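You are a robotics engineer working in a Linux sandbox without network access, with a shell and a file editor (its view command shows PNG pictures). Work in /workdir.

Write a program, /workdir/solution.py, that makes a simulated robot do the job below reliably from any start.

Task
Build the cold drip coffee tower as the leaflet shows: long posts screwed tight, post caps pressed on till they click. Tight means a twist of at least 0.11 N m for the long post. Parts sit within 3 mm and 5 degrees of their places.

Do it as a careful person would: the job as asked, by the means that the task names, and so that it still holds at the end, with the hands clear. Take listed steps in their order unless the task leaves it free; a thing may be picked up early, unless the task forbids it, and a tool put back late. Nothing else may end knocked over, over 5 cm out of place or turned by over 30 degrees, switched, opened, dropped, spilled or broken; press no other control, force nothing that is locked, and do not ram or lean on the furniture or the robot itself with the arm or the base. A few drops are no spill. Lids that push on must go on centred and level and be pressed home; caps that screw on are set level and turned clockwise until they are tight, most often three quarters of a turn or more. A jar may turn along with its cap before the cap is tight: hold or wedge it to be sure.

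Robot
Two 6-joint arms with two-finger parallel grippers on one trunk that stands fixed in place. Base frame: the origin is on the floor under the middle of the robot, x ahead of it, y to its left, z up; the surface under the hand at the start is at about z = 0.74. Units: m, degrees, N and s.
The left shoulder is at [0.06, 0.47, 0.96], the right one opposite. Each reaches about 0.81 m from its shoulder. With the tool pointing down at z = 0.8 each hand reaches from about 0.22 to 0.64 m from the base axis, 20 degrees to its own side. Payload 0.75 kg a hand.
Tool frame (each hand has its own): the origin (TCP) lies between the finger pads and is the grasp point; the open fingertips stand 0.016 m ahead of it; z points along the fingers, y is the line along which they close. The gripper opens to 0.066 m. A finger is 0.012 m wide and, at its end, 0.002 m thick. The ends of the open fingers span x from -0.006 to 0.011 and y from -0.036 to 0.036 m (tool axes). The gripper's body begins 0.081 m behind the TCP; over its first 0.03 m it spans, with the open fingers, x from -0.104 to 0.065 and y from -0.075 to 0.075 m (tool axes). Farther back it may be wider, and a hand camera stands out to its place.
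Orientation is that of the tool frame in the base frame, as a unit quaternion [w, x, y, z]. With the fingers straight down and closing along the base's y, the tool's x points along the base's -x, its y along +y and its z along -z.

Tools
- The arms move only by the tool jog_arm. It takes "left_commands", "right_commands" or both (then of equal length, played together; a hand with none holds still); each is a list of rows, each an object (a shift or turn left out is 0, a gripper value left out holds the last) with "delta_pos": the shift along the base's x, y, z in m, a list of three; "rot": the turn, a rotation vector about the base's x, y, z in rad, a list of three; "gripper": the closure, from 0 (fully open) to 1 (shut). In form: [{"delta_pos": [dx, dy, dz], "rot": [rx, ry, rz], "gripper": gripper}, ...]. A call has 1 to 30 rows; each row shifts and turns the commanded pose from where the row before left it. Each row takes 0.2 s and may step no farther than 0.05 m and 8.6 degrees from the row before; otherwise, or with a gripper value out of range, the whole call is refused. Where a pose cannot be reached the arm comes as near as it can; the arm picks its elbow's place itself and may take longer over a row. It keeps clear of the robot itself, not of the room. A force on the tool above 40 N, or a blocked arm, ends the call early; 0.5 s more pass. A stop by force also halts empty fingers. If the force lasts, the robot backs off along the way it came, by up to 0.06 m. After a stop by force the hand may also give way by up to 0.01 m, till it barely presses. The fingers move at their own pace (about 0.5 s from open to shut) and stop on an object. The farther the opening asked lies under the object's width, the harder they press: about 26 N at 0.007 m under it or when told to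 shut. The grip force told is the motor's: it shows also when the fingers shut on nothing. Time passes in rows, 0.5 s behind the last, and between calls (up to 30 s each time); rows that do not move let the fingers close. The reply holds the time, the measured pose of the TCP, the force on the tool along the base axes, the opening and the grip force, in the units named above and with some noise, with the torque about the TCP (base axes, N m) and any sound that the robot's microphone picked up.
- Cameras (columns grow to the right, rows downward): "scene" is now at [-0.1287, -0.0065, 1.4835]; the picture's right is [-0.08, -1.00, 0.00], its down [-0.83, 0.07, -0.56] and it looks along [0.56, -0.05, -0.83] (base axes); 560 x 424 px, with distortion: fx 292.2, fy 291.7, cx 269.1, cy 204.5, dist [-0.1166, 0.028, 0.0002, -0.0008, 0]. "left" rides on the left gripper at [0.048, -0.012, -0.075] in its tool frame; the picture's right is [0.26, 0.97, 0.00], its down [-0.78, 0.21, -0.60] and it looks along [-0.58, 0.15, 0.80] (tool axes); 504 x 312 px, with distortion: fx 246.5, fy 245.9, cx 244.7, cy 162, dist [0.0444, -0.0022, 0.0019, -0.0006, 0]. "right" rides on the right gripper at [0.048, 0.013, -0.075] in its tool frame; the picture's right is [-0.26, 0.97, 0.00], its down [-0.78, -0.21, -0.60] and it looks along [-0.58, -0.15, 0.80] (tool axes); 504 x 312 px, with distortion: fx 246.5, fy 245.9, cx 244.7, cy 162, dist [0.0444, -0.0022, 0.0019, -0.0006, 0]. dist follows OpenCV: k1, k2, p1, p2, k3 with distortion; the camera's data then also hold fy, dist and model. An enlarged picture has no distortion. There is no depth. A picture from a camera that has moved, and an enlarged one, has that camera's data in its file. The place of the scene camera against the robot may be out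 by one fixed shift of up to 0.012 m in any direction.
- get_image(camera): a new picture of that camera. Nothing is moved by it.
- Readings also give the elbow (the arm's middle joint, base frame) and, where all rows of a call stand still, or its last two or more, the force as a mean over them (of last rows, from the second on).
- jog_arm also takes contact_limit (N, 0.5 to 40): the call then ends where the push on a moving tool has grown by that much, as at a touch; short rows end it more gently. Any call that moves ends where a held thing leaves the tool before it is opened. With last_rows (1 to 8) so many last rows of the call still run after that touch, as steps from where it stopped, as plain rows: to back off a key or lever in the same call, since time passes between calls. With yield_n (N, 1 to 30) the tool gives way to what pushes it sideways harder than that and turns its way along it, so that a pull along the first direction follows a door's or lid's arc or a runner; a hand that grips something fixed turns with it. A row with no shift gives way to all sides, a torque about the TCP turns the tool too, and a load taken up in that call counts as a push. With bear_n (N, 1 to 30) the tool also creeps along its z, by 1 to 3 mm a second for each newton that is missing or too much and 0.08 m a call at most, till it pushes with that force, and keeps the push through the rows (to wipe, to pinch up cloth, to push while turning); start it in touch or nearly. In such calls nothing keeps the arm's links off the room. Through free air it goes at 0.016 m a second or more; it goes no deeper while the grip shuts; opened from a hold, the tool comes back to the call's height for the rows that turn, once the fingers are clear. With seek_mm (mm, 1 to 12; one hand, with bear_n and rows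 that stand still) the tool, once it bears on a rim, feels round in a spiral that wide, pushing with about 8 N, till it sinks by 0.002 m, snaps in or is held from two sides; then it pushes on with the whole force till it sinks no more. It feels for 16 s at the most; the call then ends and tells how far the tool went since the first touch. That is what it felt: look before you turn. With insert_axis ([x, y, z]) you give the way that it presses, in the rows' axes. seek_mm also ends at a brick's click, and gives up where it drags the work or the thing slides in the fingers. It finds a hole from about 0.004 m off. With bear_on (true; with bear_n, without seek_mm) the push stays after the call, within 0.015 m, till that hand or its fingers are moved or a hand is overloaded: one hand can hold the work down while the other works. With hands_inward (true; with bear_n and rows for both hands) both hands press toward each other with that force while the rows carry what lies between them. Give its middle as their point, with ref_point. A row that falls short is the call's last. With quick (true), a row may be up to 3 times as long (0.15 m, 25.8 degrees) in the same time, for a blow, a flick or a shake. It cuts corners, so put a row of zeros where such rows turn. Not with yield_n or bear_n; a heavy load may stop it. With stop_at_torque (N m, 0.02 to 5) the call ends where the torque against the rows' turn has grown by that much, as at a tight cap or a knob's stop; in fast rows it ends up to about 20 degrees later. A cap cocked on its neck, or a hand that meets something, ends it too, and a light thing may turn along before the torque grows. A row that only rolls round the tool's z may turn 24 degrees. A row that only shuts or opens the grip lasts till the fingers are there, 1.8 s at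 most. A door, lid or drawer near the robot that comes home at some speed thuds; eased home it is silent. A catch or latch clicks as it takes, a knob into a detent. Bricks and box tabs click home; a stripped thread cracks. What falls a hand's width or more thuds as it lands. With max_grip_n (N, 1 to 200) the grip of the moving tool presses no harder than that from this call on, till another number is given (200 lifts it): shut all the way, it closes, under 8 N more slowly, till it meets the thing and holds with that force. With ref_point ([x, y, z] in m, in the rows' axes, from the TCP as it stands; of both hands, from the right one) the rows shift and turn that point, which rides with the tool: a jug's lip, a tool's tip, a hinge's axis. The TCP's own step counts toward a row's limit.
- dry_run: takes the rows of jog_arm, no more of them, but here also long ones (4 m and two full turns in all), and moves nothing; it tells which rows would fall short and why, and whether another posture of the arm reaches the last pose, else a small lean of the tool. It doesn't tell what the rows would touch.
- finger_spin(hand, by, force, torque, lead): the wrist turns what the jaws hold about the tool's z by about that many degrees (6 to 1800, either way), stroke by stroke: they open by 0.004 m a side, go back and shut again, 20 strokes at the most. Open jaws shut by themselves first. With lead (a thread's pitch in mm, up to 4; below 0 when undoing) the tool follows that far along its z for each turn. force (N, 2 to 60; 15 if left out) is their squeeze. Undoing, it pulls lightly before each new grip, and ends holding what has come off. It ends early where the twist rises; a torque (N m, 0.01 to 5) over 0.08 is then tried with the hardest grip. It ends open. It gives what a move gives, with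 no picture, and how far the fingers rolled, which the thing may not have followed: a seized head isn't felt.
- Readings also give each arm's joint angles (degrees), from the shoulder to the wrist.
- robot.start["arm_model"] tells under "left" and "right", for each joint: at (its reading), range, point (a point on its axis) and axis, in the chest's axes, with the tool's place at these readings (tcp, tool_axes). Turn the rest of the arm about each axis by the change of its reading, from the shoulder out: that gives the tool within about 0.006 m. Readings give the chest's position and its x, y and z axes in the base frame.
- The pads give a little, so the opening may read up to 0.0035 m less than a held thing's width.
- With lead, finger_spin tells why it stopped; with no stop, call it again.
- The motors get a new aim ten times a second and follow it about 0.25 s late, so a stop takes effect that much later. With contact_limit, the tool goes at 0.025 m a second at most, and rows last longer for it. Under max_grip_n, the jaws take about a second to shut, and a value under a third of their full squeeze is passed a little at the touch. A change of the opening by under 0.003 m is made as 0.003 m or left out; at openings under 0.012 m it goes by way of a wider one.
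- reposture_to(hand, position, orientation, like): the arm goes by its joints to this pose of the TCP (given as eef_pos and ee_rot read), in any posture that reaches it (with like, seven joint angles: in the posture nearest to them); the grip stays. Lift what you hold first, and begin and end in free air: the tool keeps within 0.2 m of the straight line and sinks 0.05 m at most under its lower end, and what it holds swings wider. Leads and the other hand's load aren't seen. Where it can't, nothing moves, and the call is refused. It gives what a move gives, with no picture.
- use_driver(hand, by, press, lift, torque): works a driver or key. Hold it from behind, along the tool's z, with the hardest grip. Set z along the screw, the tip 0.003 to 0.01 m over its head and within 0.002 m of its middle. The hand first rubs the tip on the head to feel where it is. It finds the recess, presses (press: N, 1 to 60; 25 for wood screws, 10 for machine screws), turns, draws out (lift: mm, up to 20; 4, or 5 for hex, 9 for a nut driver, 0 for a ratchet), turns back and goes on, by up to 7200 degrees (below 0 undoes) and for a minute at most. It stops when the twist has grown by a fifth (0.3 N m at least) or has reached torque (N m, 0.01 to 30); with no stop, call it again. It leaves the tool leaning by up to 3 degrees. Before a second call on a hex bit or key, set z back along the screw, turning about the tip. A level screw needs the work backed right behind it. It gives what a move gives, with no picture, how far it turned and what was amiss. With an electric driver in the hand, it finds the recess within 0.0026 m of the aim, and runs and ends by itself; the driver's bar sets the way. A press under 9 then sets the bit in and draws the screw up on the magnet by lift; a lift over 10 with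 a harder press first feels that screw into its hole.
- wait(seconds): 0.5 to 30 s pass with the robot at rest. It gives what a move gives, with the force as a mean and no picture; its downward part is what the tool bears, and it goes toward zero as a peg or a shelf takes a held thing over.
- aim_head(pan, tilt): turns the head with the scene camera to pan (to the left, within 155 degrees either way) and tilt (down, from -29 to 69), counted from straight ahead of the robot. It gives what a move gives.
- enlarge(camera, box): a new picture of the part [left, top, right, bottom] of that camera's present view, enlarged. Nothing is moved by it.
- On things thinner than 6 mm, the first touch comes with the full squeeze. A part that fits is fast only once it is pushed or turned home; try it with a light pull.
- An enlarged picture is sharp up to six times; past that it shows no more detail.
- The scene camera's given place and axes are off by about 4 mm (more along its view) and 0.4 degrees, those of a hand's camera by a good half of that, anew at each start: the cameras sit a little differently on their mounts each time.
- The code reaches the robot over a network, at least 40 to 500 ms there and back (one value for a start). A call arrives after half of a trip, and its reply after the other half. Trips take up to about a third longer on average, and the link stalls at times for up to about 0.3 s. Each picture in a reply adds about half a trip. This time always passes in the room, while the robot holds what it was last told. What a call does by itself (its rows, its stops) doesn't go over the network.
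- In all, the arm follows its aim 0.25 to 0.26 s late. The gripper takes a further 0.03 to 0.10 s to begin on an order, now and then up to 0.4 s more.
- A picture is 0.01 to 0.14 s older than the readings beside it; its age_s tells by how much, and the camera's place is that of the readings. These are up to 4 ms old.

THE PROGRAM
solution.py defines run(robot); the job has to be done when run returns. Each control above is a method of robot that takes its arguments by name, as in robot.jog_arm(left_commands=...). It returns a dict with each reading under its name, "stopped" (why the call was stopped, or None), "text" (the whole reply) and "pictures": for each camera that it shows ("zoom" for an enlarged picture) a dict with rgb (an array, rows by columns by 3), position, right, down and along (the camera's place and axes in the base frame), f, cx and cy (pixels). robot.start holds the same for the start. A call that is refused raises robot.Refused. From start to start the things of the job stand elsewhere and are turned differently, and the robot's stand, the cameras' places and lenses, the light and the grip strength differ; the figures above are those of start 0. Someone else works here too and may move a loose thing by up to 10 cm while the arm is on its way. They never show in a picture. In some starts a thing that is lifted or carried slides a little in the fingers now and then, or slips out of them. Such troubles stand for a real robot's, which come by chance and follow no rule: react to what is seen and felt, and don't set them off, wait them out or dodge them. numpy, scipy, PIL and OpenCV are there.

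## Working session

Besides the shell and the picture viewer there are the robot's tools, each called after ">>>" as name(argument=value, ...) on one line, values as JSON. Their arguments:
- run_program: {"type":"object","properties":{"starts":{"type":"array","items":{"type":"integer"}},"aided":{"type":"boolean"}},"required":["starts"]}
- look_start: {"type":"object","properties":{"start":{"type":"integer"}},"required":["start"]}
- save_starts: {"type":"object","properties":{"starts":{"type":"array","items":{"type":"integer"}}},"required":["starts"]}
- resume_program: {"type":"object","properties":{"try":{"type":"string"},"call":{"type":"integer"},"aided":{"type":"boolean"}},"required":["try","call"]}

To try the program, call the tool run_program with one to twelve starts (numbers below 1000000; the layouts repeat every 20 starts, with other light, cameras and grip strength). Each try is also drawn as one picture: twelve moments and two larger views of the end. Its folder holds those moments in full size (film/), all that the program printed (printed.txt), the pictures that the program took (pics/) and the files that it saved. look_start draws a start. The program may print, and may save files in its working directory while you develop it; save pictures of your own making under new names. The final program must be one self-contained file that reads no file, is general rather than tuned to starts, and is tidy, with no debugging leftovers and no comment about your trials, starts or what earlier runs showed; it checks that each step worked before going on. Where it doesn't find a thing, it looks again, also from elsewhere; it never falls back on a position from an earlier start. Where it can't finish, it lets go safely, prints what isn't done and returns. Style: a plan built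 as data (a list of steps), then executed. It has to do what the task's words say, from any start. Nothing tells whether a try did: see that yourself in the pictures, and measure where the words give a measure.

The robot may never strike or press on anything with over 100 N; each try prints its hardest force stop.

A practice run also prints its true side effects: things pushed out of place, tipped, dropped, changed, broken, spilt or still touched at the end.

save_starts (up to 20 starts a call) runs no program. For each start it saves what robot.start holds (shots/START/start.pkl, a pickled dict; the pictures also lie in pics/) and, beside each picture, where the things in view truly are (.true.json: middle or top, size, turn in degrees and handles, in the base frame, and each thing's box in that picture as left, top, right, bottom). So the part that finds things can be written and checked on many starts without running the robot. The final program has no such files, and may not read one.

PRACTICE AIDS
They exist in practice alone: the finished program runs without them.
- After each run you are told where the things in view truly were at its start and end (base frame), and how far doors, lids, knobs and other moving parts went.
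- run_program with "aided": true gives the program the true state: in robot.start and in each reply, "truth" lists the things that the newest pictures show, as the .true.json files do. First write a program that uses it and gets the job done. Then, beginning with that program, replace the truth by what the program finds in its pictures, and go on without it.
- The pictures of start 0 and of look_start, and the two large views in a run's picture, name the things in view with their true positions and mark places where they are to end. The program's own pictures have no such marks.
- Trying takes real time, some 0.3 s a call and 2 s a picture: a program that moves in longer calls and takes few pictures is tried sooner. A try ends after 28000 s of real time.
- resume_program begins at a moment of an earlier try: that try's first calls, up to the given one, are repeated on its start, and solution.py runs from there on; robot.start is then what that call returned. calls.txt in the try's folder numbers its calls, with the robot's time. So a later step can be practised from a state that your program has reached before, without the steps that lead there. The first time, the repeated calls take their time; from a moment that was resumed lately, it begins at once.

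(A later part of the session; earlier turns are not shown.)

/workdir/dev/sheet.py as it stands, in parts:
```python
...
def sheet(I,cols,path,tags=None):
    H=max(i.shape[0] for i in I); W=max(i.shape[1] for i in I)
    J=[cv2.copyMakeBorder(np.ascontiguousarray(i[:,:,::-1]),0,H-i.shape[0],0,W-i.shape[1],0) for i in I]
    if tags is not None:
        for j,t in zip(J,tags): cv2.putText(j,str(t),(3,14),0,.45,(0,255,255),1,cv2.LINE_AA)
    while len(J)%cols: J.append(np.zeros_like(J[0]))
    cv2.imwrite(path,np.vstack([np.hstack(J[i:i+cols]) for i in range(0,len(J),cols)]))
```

```bash
cd /workdir; ls; ls dev runs shots; cat dev/kin.py; cat dev/dog.py
```

```text
dev
pics
runs
shots
solution.py
start0
dev:
cal.pkl
cal.py
cal2.py
cal3.py
dims.py
dog.py
e1.py
e2.py
e3.py
e4.py
fr.py
fr2.py
kin.py
sheet.py
vis0.py

runs:
001_start0
003_start0
004_start0
004_start1
004_start3
004_start6
005_start0
006_start0
006_start3
006_start6
007_start3
007_start6
008_start6

shots:
0
1
2
3
4
5
6
7
8
9
import numpy as np, pickle, time, os
from scipy.spatial.transform import Rotation as Ro
np.set_printoptions(precision=4,suppress=True,linewidth=200)
rad=np.radians; deg=np.degrees
def Rz(a): c,s=np.cos(a),np.sin(a); return np.array([[c,-s,0],[s,c,0],[0,0,1.]])
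def Ry(a): c,s=np.cos(a),np.sin(a); return np.array([[c,0,s],[0,1.,0],[-s,0,c]])
def Rx(a): c,s=np.cos(a),np.sin(a); return np.array([[1.,0,0],[0,c,-s],[0,s,c]])
def expm(v): return Ro.from_rotvec(v).as_matrix()
def logm(R): return Ro.from_matrix(R).as_rotvec()
def T(R,p):
    M=np.eye(4); M[:3,:3]=R; M[:3,3]=p; return M
def inv(M): return T(M[:3,:3].T,-M[:3,:3].T@M[:3,3])
SH={'left':np.array([.06,.47,.96]),'right':np.array([.06,-.47,.96])}
L1=np.hypot(.3,.05955);OFF=np.arctan2(.05955,.3);L2=.3;L3=.1997
def fk(h,q,jac=False):
    A=Rz(q[0]); E=SH[h]+A@Ry(q[1]+OFF)[:,2]*L1
    F=A@Ry(q[1]+q[2]); W=E+F[:,2]*L2
    G=F@Rz(q[3]); H=G@Ry(q[4]); R=H@Rz(q[5]); p=W+R[:,2]*L3
    if not jac: return T(R,p)
    ax=np.array([A[:,2],A[:,1],A[:,1],F[:,2],G[:,1],H[:,2]]); pt=np.array([SH[h],SH[h],E,W,W,W])
    return T(R,p),np.vstack([np.cross(ax,p-pt).T,ax.T])
def ik(h,M):
    R=M[:3,:3]; d=M[:3,3]-R[:,2]*L3-SH[h]
    D=np.linalg.norm(d); c=(D*D-L1*L1-L2*L2)/(2*L1*L2)
    if abs(c)>1: return None
    e=np.arccos(c); az=np.arctan2(d[1],d[0])
    b=np.arctan2(np.hypot(d[0],d[1]),d[2])-np.arctan2(L2*np.sin(e),L1+L2*np.cos(e))
    Q=(Rz(az)@Ry(b+e)).T@R
    return np.array([az,b-OFF,e+OFF,np.arctan2(Q[1,2],Q[0,2]),np.arccos(np.clip(Q[2,2],-1,1)),np.arctan2(Q[2,1],-Q[2,0])])
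def pose(r,h):
    w,x,y,z=r[h+'_ee_rot']; return T(Ro.from_quat([x,y,z,w]).as_matrix(),r[h+'_eef_pos'])
def joints(r,h):
    j=rad(np.array(r[h+'_joint angles'])[[0,1,3,4,5,6]])
    return j*([-1,1,1,-1,1,-1] if h=='left' else 1)
def tool(p,yaw=0,lean=0):
    return T(Rz(rad(yaw))@Ry(np.pi-rad(lean)),p)
def azim(h,p): return deg(np.arctan2(p[1]-SH[h][1],p[0]-SH[h][0]))
class Bot:
    def __init__(s,robot):
        s.robot=robot; s.r=robot.start; s.cmd={h:pose(s.r,h) for h in SH}; s.log=[]; s.pics=[]
    def rows(s,h,Ms,grip=None):
        out=[]
        for M in Ms:
            C=s.cmd[h]; row={'delta_pos':(M[:3,3]-C[:3,3]).tolist(),'rot':logm(M[:3,:3]@C[:3,:3].T).tolist()}
            if grip is not None: row['gripper']=grip
            out.append(row); s.cmd[h]=M.copy()
        return out
    def line(s,A,B,v=.04,w=8):
        d=B[:3,3]-A[:3,3]; rv=logm(B[:3,:3]@A[:3,:3].T)
        n=int(max(1,np.ceil(np.linalg.norm(d)/v),np.ceil(deg(np.linalg.norm(rv))/w)))
        return [T(expm(rv*k/n)@A[:3,:3],A[:3,3]+d*k/n) for k in range(1,n+1)]
    def play(s,h,Ms,grip=None,**kw):
        for i in range(0,len(Ms),30):
            s.r=s.robot.jog_arm(**{h+'_commands':s.rows(h,Ms[i:i+30],grip)},**kw)
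            s.note(h)
            if s.r['stopped']: print('STOPPED',s.r['stopped']); break
        return s.r
    def note(s,h): s.log.append((h,s.cmd[h].copy(),{k:v for k,v in s.r.items() if k not in('pictures','text')}))
    def go(s,h,M,v=.04,hold=0,grip=None,**kw): return s.play(h,s.line(s.cmd[h],M,v)+[M]*hold,grip,**kw)
    def pic(s,cam,box=None,tag=''):
        r=s.robot.enlarge(camera=cam,box=box or ([0,0,560,424] if cam=='scene' else [0,0,504,312]))
        p=r['pictures']['zoom']; p['cam']=cam; p['tag']=tag; p['r']={k:v for k,v in s.r.items() if k not in('pictures','text')}; p['truth']=r.get('truth'); s.pics.append(p); return p
    def save(s): pickle.dump({'log':s.log,'pics':s.pics,'start':s.robot.start},open('data.pkl','wb'))

import signal as _sg, threading as _th, os as _os, sys as _sys, traceback as _tb
_run=run
def run(robot):
    lim=int(globals().get('DOG',1500))
    def bark():
        print('WATCHDOG',flush=True); 
        for f in _sys._current_frames().values(): _tb.print_stack(f,file=_sys.stdout)
        _sys.stdout.flush(); _os._exit(3)
    t=_th.Timer(lim,bark); t.daemon=True; t.start()
    try: _run(robot)
    finally: t.cancel()
```

```bash
cd /workdir; cat dev/vis0.py; cat dev/cal.py; cat dev/cal3.py
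```

```text
import cv2, numpy as np
from kin import *
def rev(sides,rings,solid): return dict(sides=sides,rings=rings,solid=solid)
def shapes(d):
    g=lambda k:d[k]
    S={}
    for n,k in(('long post','lp'),('short post','sp')):
        r,b,p,H,c=g(k+'r'),g(k+'b'),g(k+'p'),g(k+'H'),g(k+'c')
        S[n]=rev([(0,r,0,b),(0,p,b,H-c)],[(0,r,0),(0,r,b),(0,p,H-c),(0,p-c,H)],[(0,0,r,0,b),(0,0,p,b,H-c)])
    S['post cap']=rev([(0,10,0,g('cb'))],[(0,10,0),(0,10,g('cb')),(0,g('ct'),19)],[(0,0,10,0,g('cb')),(0,0,g('ct'),0,19)])
    S['small carafe']=rev([(0,28,0,66)],[(0,28,0),(0,28,66),(0,g('ki'),66)],[(0,g('ki'),28,0,66),(0,0,28,0,4)])
    for n,k,H in(('filter cup','f',56),('water cup','w',72)):
        r,z,i=g(k+'r'),g(k+'z'),g(k+'i')
        S[n]=rev([(0,r,0,z),(0,26,z,H)],[(0,r,0),(0,26,z),(0,26,H),(0,i,H)],[(0,i,26,z,H),(0,0,r,0,z),(0,0,26,z,z+2)])
    S['filter cup']['rings']+=[(0,g('fi2'),g('fz2')),(0,g('fi'),g('fz2'))]
    S['wooden lid']=rev([(0,g('lk'),g('lz3'),28-g('lc'))],[(0,27,g('lz1')),(0,27,g('lz2')),(0,g('lk'),28-g('lc')),(0,g('lk')-g('lc'),28)],[(0,0,27,g('lz1'),g('lz2')),(0,0,g('lk'),0,28-g('lc'))])
    S['stem filter']=rev([(0,g('ss'),g('sd'),g('sz')),(0,g('sk'),g('sz'),62-g('sc'))],[(0,16,0),(0,16,g('sd')),(0,g('sk'),g('sz')),(0,g('sk'),62-g('sc')),(0,g('sk')-g('sc'),62)],[(0,0,16,0,g('sd')),(0,0,g('ss'),0,g('sz')),(0,0,g('sk'),g('sz'),62-g('sc'))])
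    x=g('hx')
    S['tower shelf']=dict(sides=[],rings=[(c,r,z) for c,r in((0,g('hR')),(x,g('hr')),(-x,g('hr'))) for z in(0,12)],solid=[],slab=(88,28,g('hc'),12),holes=[(0,g('hR'),0),(x,g('hr'),0),(-x,g('hr'),0)])
    x=g('bx');t=g('bt')
    S['drip tower base']=dict(sides=[(c,g('bs'),t,33) for c in(x,-x)],rings=[(0,g('bR'),t)]+[(c,g('bs'),z) for c in(x,-x) for z in(t,33)],solid=[(c,0,g('bs'),t,33) for c in(x,-x)],slab=(105,58,g('bc'),t),holes=[(0,g('bR'),t-5)])
    return S
DIM=dict(lpr=10,lpb=92,lpp=4.6,lpH=117,lpc=1.3,spr=10,spb=72,spp=4.6,spH=92,spc=1.3,cb=15,ct=6,ki=25,fr=20,fz=16,fi=23,wr=20,wz=16,wi=23,fi2=17,fz2=19,lk=8,lz1=6,lz2=10,lz3=14,lc=1.5,ss=2.5,sd=4,sz=46,sk=7,sc=1,hx=70,hR=21,hr=5.2,hc=6,bx=70,bt=20,bs=4,bR=29,bc=8)
def outline(S,c):
    """points, tangents (mm, part frame) seen from c (mm)"""
    P=[];Tn=[]
    for x,r,z in S['rings']:
        n=48 if r>12 else 24 if r>5.9 else 12
        a=(np.arange(n)+.5)*2*np.pi/n
        P.append(np.c_[x+r*np.cos(a),r*np.sin(a),np.full(n,z)]); Tn.append(np.c_[-np.sin(a),np.cos(a),0*a])
    for x,r,z0,z1 in S['sides']:
        D=np.hypot(c[0]-x,c[1]); a0=np.arctan2(c[1],c[0]-x); b=np.arccos(min(r/D,1))
        z=z0+(z1-z0)*(np.arange(12)+.5)/12
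        for a in(a0+b,a0-b):
            P.append(np.c_[np.full(12,x+r*np.cos(a)),np.full(12,r*np.sin(a)),z]); Tn.append(np.tile([0,0,1.],(12,1)))
    if 'slab' in S:
        a,b,k,t=S['slab']
        for z in(0,t):
            for s in(1,-1):
                u=np.linspace(-1,1,30)*(a-9); P.append(np.c_[u,0*u+s*b,0*u+z]); Tn.append(np.tile([1.,0,0],(30,1)))
                u=np.linspace(-1,1,14)*(b-9); P.append(np.c_[0*u+s*a,u,0*u+z]); Tn.append(np.tile([0,1.,0],(14,1)))
                for s2 in(1,-1):
                    w=np.array([.4,.785,1.17]); P.append(np.c_[s*(a-k+k*np.cos(w)),s2*(b-k+k*np.sin(w)),0*w+z]); Tn.append(np.c_[-s*np.sin(w),s2*np.cos(w),0*w])
    return np.vstack(P),np.vstack(Tn)
def hidden(S,P,c,e=.25):
    D=c-P; dz=np.where(abs(D[:,2])<1e-6,1e-6,D[:,2]); out=np.zeros(len(P),bool)
    def span(z0,z1):
        a=(z0+e-P[:,2])/dz; b=(z1-e-P[:,2])/dz
        return np.maximum(np.minimum(a,b),0),np.minimum(np.maximum(a,b),1)
    def rho(x,t): return np.hypot(P[:,0]+t*D[:,0]-x,P[:,1]+t*D[:,1])
    for x,ri,ro,z0,z1 in S['solid']:
        t0,t1=span(z0,z1); tm=-((P[:,0]-x)*D[:,0]+P[:,1]*D[:,1])/(D[:,0]**2+D[:,1]**2+1e-9)
        out|=(t1>t0)&(rho(x,np.minimum(np.maximum(tm,t0),t1))<ro-e)&(np.maximum(rho(x,t0),rho(x,t1))>ri+e)
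    if 'slab' in S:
        a,b,k,t=S['slab']; t0,t1=span(0,t); h=np.zeros(len(P),bool)
        for u in np.linspace(0,1,7):
            Q=P+(t0+(t1-t0)*u)[:,None]*D
            ins=np.hypot(np.maximum(abs(Q[:,0])-a+k,0),np.maximum(abs(Q[:,1])-b+k,0))<k-e
            for x,r,z in S['holes']: ins&=~((np.hypot(Q[:,0]-x,Q[:,1])<r+e)&(Q[:,2]>z))
            h|=ins
        out|=h&(t1>t0)
    return out
class View:
    def __init__(s,p):
        s.p=p; s.rgb=p['rgb']; s.f=p['f']; s.c=np.array([p['cx'],p['cy']])
        R=np.array([p['right'],p['down'],p['along']]).T; u,_,v=np.linalg.svd(R); s.T=T(u@v,p['position'])
        s.F=cv2.GaussianBlur(np.sqrt(s.rgb.astype(np.float32)+4),(0,0),.7); s.mask=None
    def px(s,Pc): return s.f*Pc[:,:2]/Pc[:,2:]+s.c
    def ok(s,u):
        H,W=s.rgb.shape[:2]; k=(u[:,0]>2)&(u[:,0]<W-3)&(u[:,1]>2)&(u[:,1]<H-3)
        if s.mask is not None: k&=~s.mask[np.clip(u[:,1].astype(int),0,H-1),np.clip(u[:,0].astype(int),0,W-1)]
        return k
def model_px(v,S,M):
    """M: part -> camera"""
    c=inv(M)[:3,3]*1000; P,Tn=outline(S,c)
    Pc=P/1000@M[:3,:3].T+M[:3,3]; u=v.px(Pc); t=v.px(Pc+Tn@M[:3,:3].T*1e-4)-u
    t/=np.linalg.norm(t,axis=1,keepdims=True)+1e-12
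    return u,np.c_[-t[:,1],t[:,0]],~hidden(S,P,c)&v.ok(u)&(Pc[:,2]>.01)
def search(v,u,n,W):
    s=np.arange(-W-1,W+1.01,.5); t=np.c_[n[:,1],-n[:,0]]; pr=0
    for k in(-1.5,0,1.5):
        X=(u+k*t)[:,None]+s[None,:,None]*n[:,None]
        pr=pr+cv2.remap(v.F,X[...,0].astype(np.float32),X[...,1].astype(np.float32),cv2.INTER_LINEAR,borderMode=cv2.BORDER_REPLICATE)/3
    g=np.linalg.norm(pr[:,2:]-pr[:,:-2],axis=2); s=s[1:-1]
    pk=(g[:,1:-1]>=g[:,2:])&(g[:,1:-1]>g[:,:-2])
    sc=np.where(pk,np.minimum(g[:,1:-1],.6)*np.exp(-.5*(s[1:-1]/(W*.6))**2),0)
    i=sc.argmax(1)+1; r=np.arange(len(u)); a,b,c=g[r,i-1],g[r,i],g[r,i+1]
    off=s[i]+.25*(a-c)/np.minimum(a-2*b+c,-1e-6)
    return off,np.where(sc.max(1)>0,np.clip((b-.05)/.25,0,1),0)
def shift(v,u,n,W):
    gx=cv2.Sobel(v.F,cv2.CV_32F,1,0)/8; gy=cv2.Sobel(v.F,cv2.CV_32F,0,1)/8
    H_,W_=gx.shape[:2]; acc=np.zeros((2*W+1,2*W+1),np.float32)
    b=np.round(np.arctan2(n[:,1],n[:,0])/np.pi*8).astype(int)%8
    for k in np.unique(b):
        g=np.minimum(np.linalg.norm(gx*np.cos(k*np.pi/8)+gy*np.sin(k*np.pi/8),axis=2),.4).astype(np.float32)
        g=cv2.copyMakeBorder(cv2.GaussianBlur(g,(0,0),1.5)-cv2.GaussianBlur(g,(0,0),5),W,W,W,W,0)
        for x,y in np.round(u[b==k]).astype(int): acc+=g[y:y+2*W+1,x:x+2*W+1]
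    y,x=np.unravel_index(acc.argmax(),acc.shape); return np.array([x-W,y-W])
def draw(v,items,scale=2):
    im=cv2.resize(v.rgb,None,fx=scale,fy=scale,interpolation=cv2.INTER_CUBIC)
    for S,M in items:
        u,n,k=model_px(v,S,M)
        for x,y in u[k]: cv2.circle(im,(int(((x+.5)*scale-.5)*16),int(((y+.5)*scale-.5)*16)),14,(255,0,255),-1,cv2.LINE_AA,4)
    return im
def true_pose(t):
    R=Rz(rad(t['yaw'])); return T(R,np.array(t['centre'])-[0,0,t['size'][2]/2])
DIM.update(lpb=90,lpp=5,lpc=1.5,spb=70,spp=5,spc=1.5,fr=19.75,fz=20,fi2=17,fz2=23,wr=19.75,wz=20,lk=8.7,lz1=9,lz2=10.5,ss=3,hR=20.75,hr=5.5,bt=20,bc=6)
import sys; sys.path.insert(0,'dev')
from vis0 import *; from sheet import sheet
SS=shapes(DIM)
def fmask(v,h):
    m=np.zeros(v.rgb.shape[:2],np.uint8)
    polys=[[(0,74),(162,73),(163,107),(35,313),(0,313)],[(328,116),(314,148),(352,313),(504,313),(504,183)]]
    for p in polys:
        p=np.array(p)
        if h=='right': p=np.c_[490-p[:,0]+0*p[:,1],p[:,1]]; p[:,0]=np.where(p[:,0]>480,504,np.where(p[:,0]<0,0,p[:,0]))
        cv2.fillPoly(m,[p.astype(np.int32)],1)
    return m>0
def fit(v,items,C,Ws):
    for W in Ws:
        obs=[]
        for S,M in items:
            u,n,ok=model_px(v,S,inv(C)@M); off,w=search(v,u,n,W); w=w*ok/(1+(off/(W*.35))**2); obs.append((u+n*off[:,None],n,np.sqrt(w)))
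        f=lambda x: C@T(expm(x[:3]/100),x[3:]/1000)
        def res(x): return np.concatenate([((model_px(v,S,inv(f(x))@M)[0]-o)*n).sum(1)*w for (S,M),(o,n,w) in zip(items,obs)]+[x/[5,5,5,20,20,20]])
        x=np.zeros(6); r=res(x); J=np.array([(res(x+e*1e-3)-r)/1e-3 for e in np.eye(6)]).T; C=f(-np.linalg.lstsq(J,r,rcond=None)[0])
    return C,np.sqrt((r**2).sum()/sum((w**2).sum() for _,_,w in obs)),J.T@J
out={}
for st in (0,1):
    d=pickle.load(open(f'runs/004_start{st}/data.pkl','rb')); TR=d['start']['truth']; ims=[]; out[st]=[]
    base=[(SS[t['name']],true_pose(t)) for t in TR if 'base' in t['name']]
    for i,p in enumerate(d['pics']):
        v=View(p); h=p['cam']; v.mask=fmask(v,h); C=v.T.copy()
        u,n,ok=model_px(v,base[0][0],inv(C)@base[0][1]); s=shift(v,u[ok],n[ok],40); c=np.r_[(u[ok].mean(0)-v.c)/v.f,1]; c2=c+np.r_[s/v.f,0]
        C=C@inv(T(expm(np.cross(c,c2)/c.dot(c)),[0,0,0]))
        C,e,H=fit(v,base,C,(8,8,6,5,4,3,2,2,1.5))
        E=inv(v.T)@C; tcp=pose(p['r'],h); tt=C@inv(v.T)@tcp
        print(st,i,h,'rms %.2f'%e,'q',np.round(deg(joints(p['r'],h))),'rot(base)',np.round(deg(logm(C[:3,:3]@v.T[:3,:3].T)),2),'tcp',np.round((tt-tcp)[:3,3]*1000,1))
        out[st].append(dict(h=h,C=C,Cr=v.T,r=p['r'],H=H,e=e)); ims.append(draw(v,[(S,inv(C)@M) for S,M in base],1))
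    if st==1: sheet(ims[::3][:12],3,'pics/a.png')
pickle.dump(out,open('dev/cal.pkl','wb'))
import sys; sys.path.insert(0,'dev')
src=open('dev/cal.py').read(); exec(src[:src.index('out={}')])
np.set_printoptions(precision=2)
d=pickle.load(open(f'runs/{sys.argv[1]}/data.pkl','rb')); TR=d['start']['truth']
items=[(SS[t['name']],true_pose(t)) for t in TR if 'base' in t['name']]
D=np.eye(4)
for i,p in enumerate(d['pics']):
    v=View(p); h=p['cam']; C=v.T@D
    if i==0:
        u,n,ok=model_px(v,items[0][0],inv(C)@items[0][1]); s=shift(v,u[ok],n[ok],60); c=np.r_[(u[ok].mean(0)-v.c)/v.f,1]; c2=c+np.r_[s/v.f,0]
        C=C@inv(T(expm(np.cross(c,c2)/c.dot(c)),[0,0,0]))
    C,e,H=fit(v,items,C,(8,8,6,5,4,3,2,2,1.5)); D=inv(v.T)@C
    X=inv(C)@items[0][1]; Y=v.T@X
    print(i,'rms %.2f'%e,deg(logm(C[:3,:3]@v.T[:3,:3].T)),(Y-items[0][1])[:3,3]*1000)
cv2.imwrite('pics/a.png',draw(v,[(S,inv(C)@M) for S,M in items])[:,:,::-1])
```

```bash
cd /workdir; ls start0/pics pics shots/0 shots/0/pics runs/005_start0 runs/005_start0/pics | head -150; cat shots/0/pics/*scene*.true.json | head -c 5000
```

```text
pics:
a.png
b.png
c.png
d.png

runs/005_start0:
calls.txt
data.pkl
film
film.png
pics
printed.txt
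solution.py

runs/005_start0/pics:
000_left.json
000_left.png
000_right.json
000_right.png
000_scene.json
000_scene.png
003_zoom.json
003_zoom.png
005_zoom.json
005_zoom.png
006_zoom.json
006_zoom.png
007_zoom.json
007_zoom.png
008_zoom.json
008_zoom.png
009_zoom.json
009_zoom.png
010_zoom.json
010_zoom.png
011_zoom.json
011_zoom.png
012_zoom.json
012_zoom.png
014_zoom.json
014_zoom.png
015_zoom.json
015_zoom.png
016_zoom.json
016_zoom.png
017_zoom.json
017_zoom.png
018_zoom.json
018_zoom.png
021_zoom.json
021_zoom.png
022_zoom.json
022_zoom.png
024_zoom.json
024_zoom.png
027_zoom.json
027_zoom.png
029_zoom.json
029_zoom.png
032_zoom.json
032_zoom.png
034_zoom.json
034_zoom.png
037_zoom.json
037_zoom.png
038_zoom.json
038_zoom.png
042_zoom.json
042_zoom.png
043_zoom.json
043_zoom.png
045_zoom.json
045_zoom.png
048_zoom.json
048_zoom.png
050_zoom.json
050_zoom.png
053_zoom.json
053_zoom.png
055_zoom.json
055_zoom.png
058_zoom.json
058_zoom.png
059_zoom.json
059_zoom.png
064_right.json
064_right.png
065_zoom.json
065_zoom.png
071_left.json
071_left.png
072_zoom.json
072_zoom.png
077_left.json
077_left.png
079_zoom.json
079_zoom.png
085_right.json
085_right.png
086_zoom.json
086_zoom.png
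092_left.json
092_left.png
093_zoom.json
093_zoom.png
099_left.json
099_left.png
100_zoom.json
100_zoom.png
106_left.json
106_left.png
107_zoom.json
107_zoom.png
112_left.json
112_left.png
113_zoom.json
113_zoom.png
119_left.json
119_left.png
120_zoom.json
120_zoom.png
125_left.json
125_left.png
126_zoom.json
126_zoom.png
132_right.json
132_right.png
133_zoom.json
133_zoom.png
138_right.json
138_right.png
139_zoom.json
139_zoom.png
145_right.json
145_right.png
146_zoom.json
146_zoom.png
150_right.json
150_right.png
151_zoom.json
151_zoom.png
157_left.json
157_left.png
158_zoom.json
158_zoom.png
164_left.json
164_left.png
165_zoom.json
165_zoom.png
{"time_s": 0.0, "things": [{"name": "drip tower base", "centre": [0.418, -0.008, 0.765], "size": [0.21, 0.116, 0.034], "yaw": -91.0, "tilt": 0, "foot_top_z": [0.748, 0.782], "box": [222, 170, 293, 207]}, {"name": "small carafe", "centre": [0.274, 0.172, 0.781], "size": [0.056, 0.056, 0.066], "yaw": -13.0, "tilt": 0, "foot_top_z": [0.748, 0.814], "box": [181, 215, 207, 244]}, {"name": "short post", "centre": [0.465, -0.179, 0.794], "size": [0.02, 0.02, 0.092], "yaw": -91.0, "tilt": 0, "foot_top_z": [0.748, 0.84], "box": [306, 155, 315, 173]}, {"name": "tower shelf", "centre": [0.406, 0.37, 0.753], "size": [0.176, 0.056, 0.012], "yaw": 125.0, "tilt": 5, "foot_top_z": [0.74, 0.767], "box": [106, 180, 163, 224]}, {"name": "short post", "centre": [0.464, -0.239, 0.794], "size": [0.02, 0.02, 0.092], "yaw": -91.0, "tilt": 0, "foot_top_z": [0.748, 0.84], "box": [324, 154, 334, 177]}, {"name": "tower shelf", "centre": [0.332, -0.369, 0.754], "size": [0.176, 0.056, 0.012], "yaw": -39.0, "tilt": 0, "foot_top_z": [0.748, 0.76], "box": [358, 181, 397, 231]}, {"name": "filter cup", "centre": [0.372, 0.233, 0.776], "size": [0.052, 0.052, 0.056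], "yaw": -91.0, "tilt": 0, "foot_top_z": [0.748, 0.804], "box": [164, 190, 185, 214]}, {"name": "stem filter", "centre": [0.255, 0.281, 0.779], "size": [0.032, 0.032, 0.062], "yaw": 75.0, "tilt": 0, "foot_top_z": [0.748, 0.81], "box": [148, 232, 163, 249]}, {"name": "water cup", "centre": [0.39, -0.161, 0.784], "size": [0.052, 0.052, 0.072], "yaw": -20.0, "tilt": 0, "foot_top_z": [0.748, 0.82], "box": [300, 173, 319, 200]}, {"name": "wooden lid", "centre": [0.329, -0.251, 0.762], "size": [0.054, 0.054, 0.028], "yaw": -91.0, "tilt": 0, "foot_top_z": [0.748, 0.776], "box": [332, 200, 350, 216]}, {"name": "long post", "centre": [0.471, 0.161, 0.806], "size": [0.02, 0.02, 0.117], "yaw": -91.0, "tilt": 0, "foot_top_z": [0.748, 0.865], "box": [194, 155, 207, 184]}, {"name": "post cap", "centre": [0.506, -0.016, 0.757], "size": [0.02, 0.02, 0.019], "yaw": 38.0, "tilt": 0, "foot_top_z": [0.748, 0.767], "box": [255, 164, 261, 172]}, {"name": "long post", "centre": [0.472, 0.221, 0.806], "size": [0.02, 0.02, 0.117], "yaw": -91.0, "tilt": 0, "foot_top_z": [0.748, 0.865], "box": [173, 157, 188, 185]}, {"name": "post cap", "centre": [0.289, 0.1, 0.757], "size": [0.02, 0.02, 0.019], "yaw": -165.0, "tilt": 0, "foot_top_z": [0.748, 0.767], "box": [218, 224, 225, 233]}, {"name": "grey drying mat", "centre": [0.373, -0.007, 0.749], "size": [0.74, 0.276, 0.019], "yaw": -91.0, "tilt": 0, "foot_top_z": [0.74, 0.759], "box": [128, 164, 388, 252]}, {"name": "coffee tower leaflet", "centre": [0.634, 0.022, 0.873], "size": [0.42, 0.193, 0.265], "yaw": -90.0, "tilt": 0, "foot_top_z": [0.74, 1.005], "box": [166, 66, 310, 168]}]}
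```

View /workdir/start0/pics/000_scene.png

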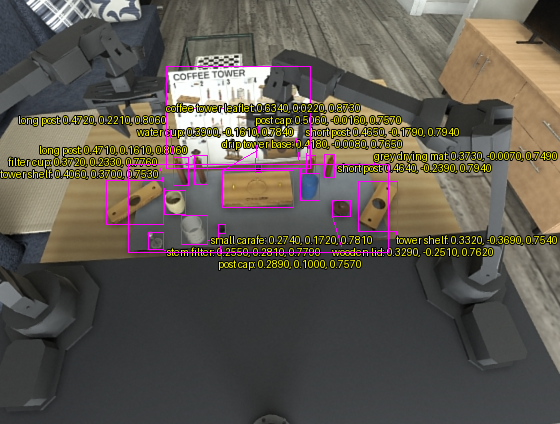

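```bash
cd /workdir; cat dev/sheet.py; cat > /tmp/v.py <<'E'
import sys; sys.path.insert(0,'dev')
import pickle
from sheet import sheet
d=pickle.load(open('runs/005_start0/data.pkl','rb'))
import cv2
sheet([cv2.resize(p['rgb'],(420,315),interpolation=cv2.INTER_AREA) for p in d['pics'][:12]],4,'pics/a.png')
sheet([p['rgb'] for p in d['pics'][32:44]],3,'pics/b.png')
E
python3 /tmp/v.py
```

```text
import cv2,numpy as np
def sheet(I,cols,path,tags=None):
    H=max(i.shape[0] for i in I); W=max(i.shape[1] for i in I)
    J=[cv2.copyMakeBorder(np.ascontiguousarray(i[:,:,::-1]),0,H-i.shape[0],0,W-i.shape[1],0) for i in I]
    if tags is not None:
        for j,t in zip(J,tags): cv2.putText(j,str(t),(3,14),0,.45,(0,255,255),1,cv2.LINE_AA)
    while len(J)%cols: J.append(np.zeros_like(J[0]))
    cv2.imwrite(path,np.vstack([np.hstack(J[i:i+cols]) for i in range(0,len(J),cols)]))
```

View /workdir/pics/a.png

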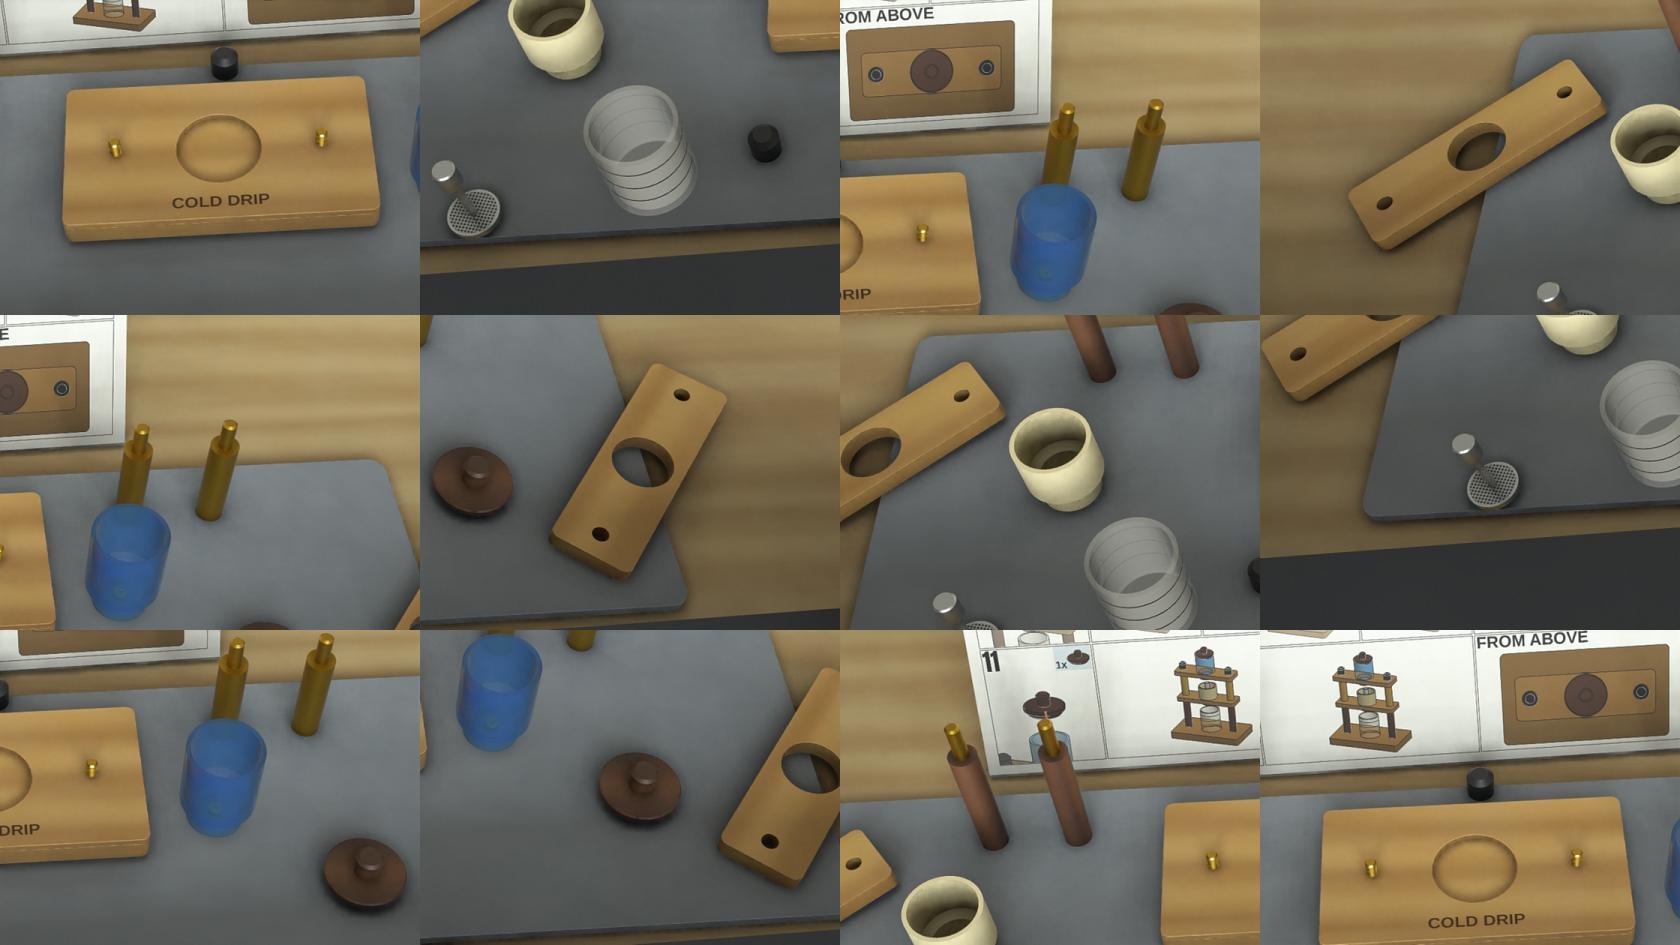

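View /workdir/pics/b.png

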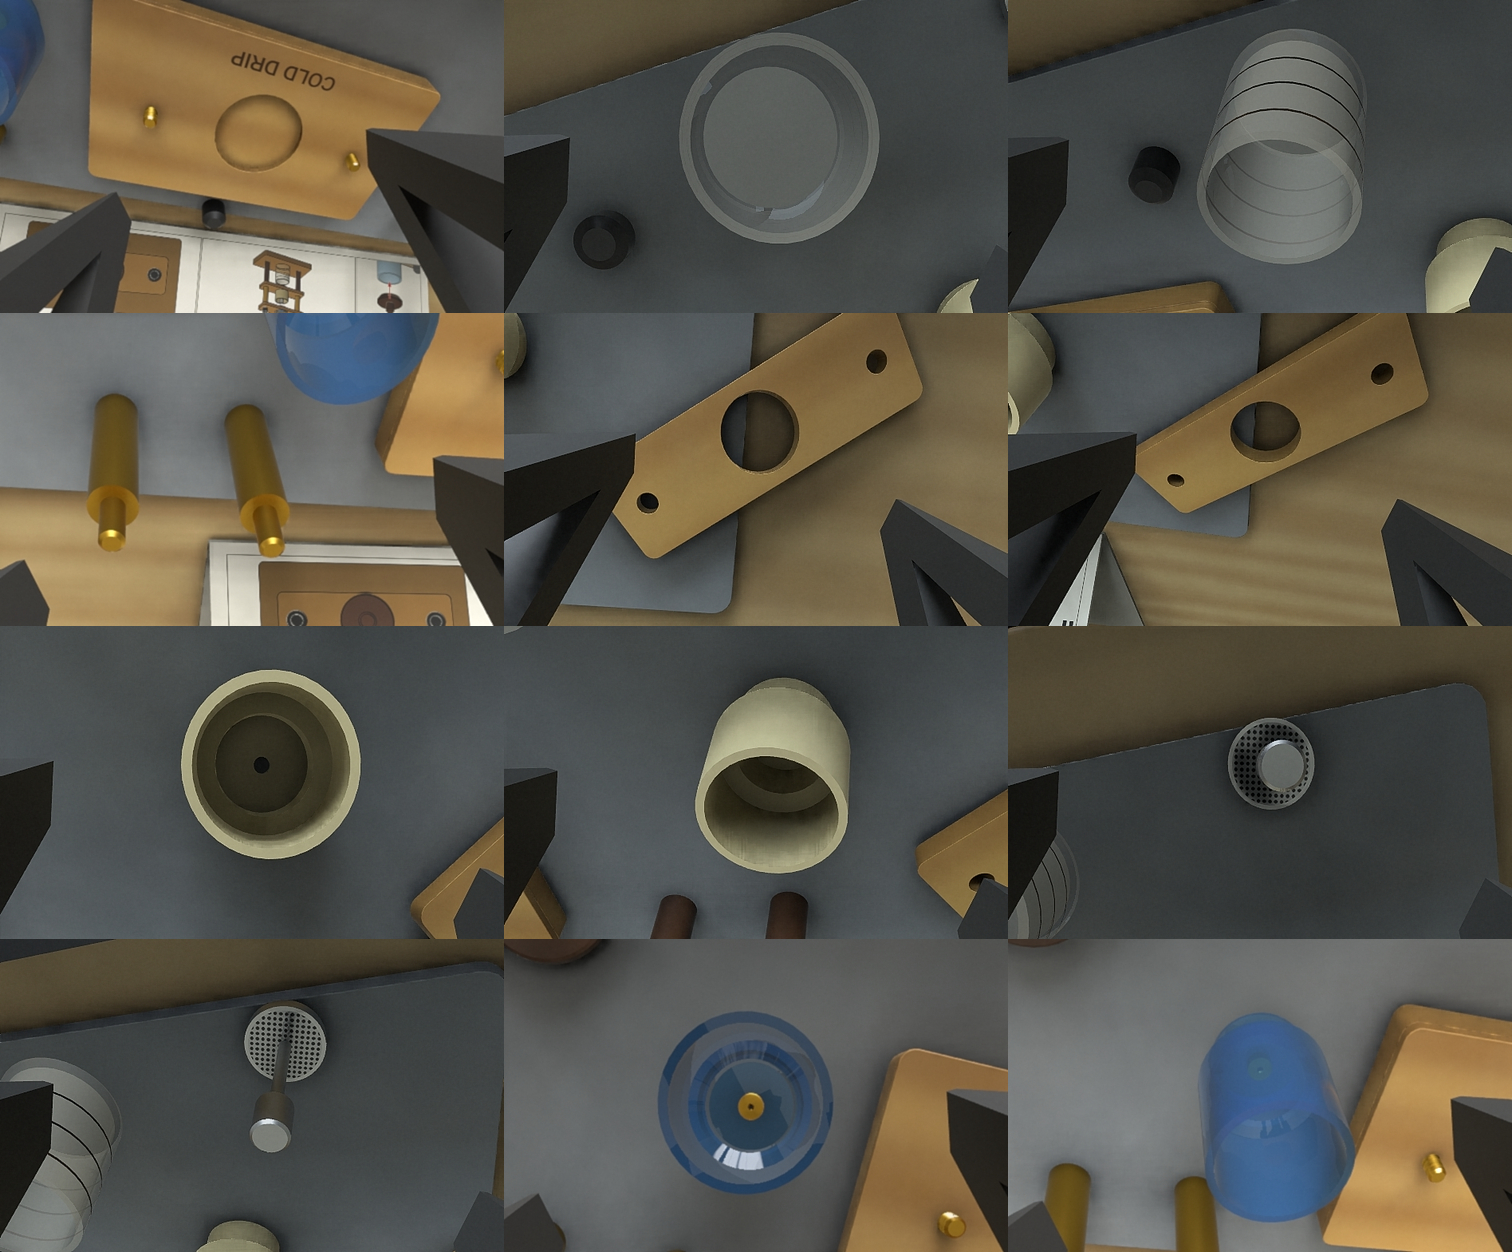

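```bash
cd /workdir; cat dev/e3.py; cat dev/e4.py; cat dev/fr2.py; cat > /tmp/r.py <<'E'
import json,glob,numpy as np
for s in range(10):
    t=json.load(open(glob.glob(f'shots/{s}/pics/*scene*.true.json')[0]))['things']
    b=[x for x in t if 'base' in x['name']]
    m=[x for x in t if 'mat' in x['name']][0]; l=[x for x in t if 'leaflet' in x['name']]
    if not b: print(s,'no base'); continue
    b=b[0]; c=np.array(b['centre'][:2]); d=np.array([np.cos(np.radians(b['yaw'])),np.sin(np.radians(b['yaw']))])*.07
    print(s,b['centre'],b['yaw'],'mat',m['centre'],m['yaw'],m['foot_top_z'],'leaf',l[0]['centre'] if l else 0,l[0]['yaw'],[[round(float(np.linalg.norm(p-[.06,y])),3) for y in(.47,-.47)] for p in(c-d,c,c+d)])
E
python3 /tmp/r.py
```

```text
DOG=600
def run(robot):
    b=Bot(robot); tr=b.r['truth']
    base=np.array([t['centre'] for t in tr if 'base' in t['name']][0])
    def both(Q,n=1):
        b.r=robot.jog_arm(**{h+'_commands':b.rows(h,[fk(h,Q[h])]*n) for h in SH})
        for h in SH: b.note(h)
    P=[{'left':tool([.3,.35,.95],-20,0),'right':tool(base+[-.05,-.04,.14],40,0)},
       {'left':tool([.40,.2,1.0],-40,30),'right':tool([.40,-.25,1.0],40,30)},
       {'left':tool([.22,.45,.9],0,0),'right':tool([.25,-.4,1.05],0,0)}]
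    for k,p in enumerate(P):
        for h in SH: b.go(h,p[h])
        q0={h:ik(h,p[h]) for h in SH}
        sg=np.array([1,1,-1,1,1,1]) if k!=1 else np.array([1,-1,-1,-1,1,1])
        for a in [2,1.6,1.2,.8,.4,0,-.4,-.8,-1.2,-1.6,-2,-1.6,-1.2,-.8,-.4,0,.4,.8,1.2,1.6,2]:
            both({h:q0[h]+rad(a)*sg for h in SH},2)
            if k==0: b.pic('right',[110,0,400,180])
        both(q0,1); both({h:q0[h]-rad(2)*sg for h in SH},1); b.save()
        for i in range(5): both({h:q0[h]-rad(2)*sg for h in SH},1)
    b.save()
DOG=600
def run(robot):
    b=Bot(robot)
    p={'left':tool([.46,.47,.97],0,0),'right':tool([.40,-.47,.97],0,0)}
    for h in SH: b.go(h,p[h])
    for s,n,rows in((3,3,1),(.3,12,1),(1,12,1),(3,10,1),(-10,8,1),(-1,8,3),(3,8,4),(.5,8,2)):
        print('step',s,'rows',rows); E=[]
        for i in range(n):
            cm={}
            for h in SH:
                L=[]
                for k in range(rows):
                    p[h]=p[h].copy(); p[h][1 if h=='left' else 0,3]+=s/1000/rows; L.append(p[h])
                cm[h+'_commands']=b.rows(h,L)
            b.r=robot.jog_arm(**cm)
            E.append(np.concatenate([np.r_[(pose(b.r,h)-p[h])[:3,3]*1000,deg(logm(pose(b.r,h)[:3,:3]@p[h][:3,:3].T))] for h in SH]))
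        np.set_printoptions(precision=1); print(np.array(E).T[[0,1,2,3,5,6,7,8,10]])
import sys; sys.path.insert(0,'dev')
from kin import *
np.set_printoptions(precision=2)
for run in sys.argv[1:]:
    d=pickle.load(open(f'runs/{run}/data.pkl','rb'))
    L=[l for l in d['log'] if l[0]=='left']; R=[l for l in d['log'] if l[0]=='right']
    for h in SH: print(h,'start tilt',deg(logm(pose(d['start'],h)[:3,:3]@Ry(np.pi).T)),d['start'][h+'_eef_pos'])
    for a,b in zip(L,R):
        s=''
        for h,C,r in(a,b):
            qc=ik(h,C); q=ik(h,pose(r,h)); s+='%s %s F%s | '%(deg(qc[1:3]).round(1),deg(qc-q),np.round(r[h+'_wrist_force']).astype(int))
        print(r['time_s'],s)
0 [0.418, -0.008, 0.765] -91.0 mat [0.373, -0.007, 0.749] -91.0 [0.74, 0.759] leaf [0.634, 0.022, 0.873] -90.0 [[0.544, 0.642], [0.597, 0.584], [0.654, 0.53]]
1 [0.456, -0.021, 0.765] -92.0 mat [0.411, -0.02, 0.749] -92.0 [0.74, 0.759] leaf [0.675, -0.137, 0.873] -91.0 [[0.58, 0.654], [0.631, 0.599], [0.685, 0.546]]
2 [0.464, 0.016, 0.765] -89.0 mat [0.419, 0.015, 0.749] -89.0 [0.74, 0.759] leaf [0.7, -0.04, 0.873] -87.0 [[0.557, 0.687], [0.608, 0.632], [0.662, 0.581]]
3 [0.477, -0.146, 0.765] 89.0 mat [0.425, -0.14, 0.749] -90.0 [0.74, 0.759] leaf [0.69, -0.129, 0.873] -89.0 [[0.802, 0.487], [0.744, 0.528], [0.688, 0.575]]
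4 [0.459, -0.039, 0.765] -89.0 mat [0.414, -0.04, 0.749] -89.0 [0.74, 0.759] leaf [0.699, -0.033, 0.873] -86.0 [[0.592, 0.64], [0.647, 0.587], [0.704, 0.539]]
5 [0.469, -0.046, 0.765] 108.0 mat [0.416, -0.026, 0.749] -91.0 [0.74, 0.759] leaf [0.685, -0.044, 0.873] -92.0 [[0.724, 0.56], [0.658, 0.589], [0.593, 0.625]]
6 [0.421, -0.185, 0.765] -89.0 mat [0.376, -0.185, 0.749] -89.0 [0.74, 0.759] leaf [0.638, -0.198, 0.873] -89.0 [[0.687, 0.505], [0.748, 0.46], [0.81, 0.421]]Traceback (most recent call last):
  File "/tmp/r.py", line 8, in <module>
    print(s,b['centre'],b['yaw'],'mat',m['centre'],m['yaw'],m['foot_top_z'],'leaf',l[0]['centre'] if l else 0,l[0]['yaw'],[[round(float(np.linalg.norm(p-[.06,y])),3) for y in(.47,-.47)] for p in(c-d,c,c+d)])
                                                                                                              ~^^^
IndexError: list index out of range
```

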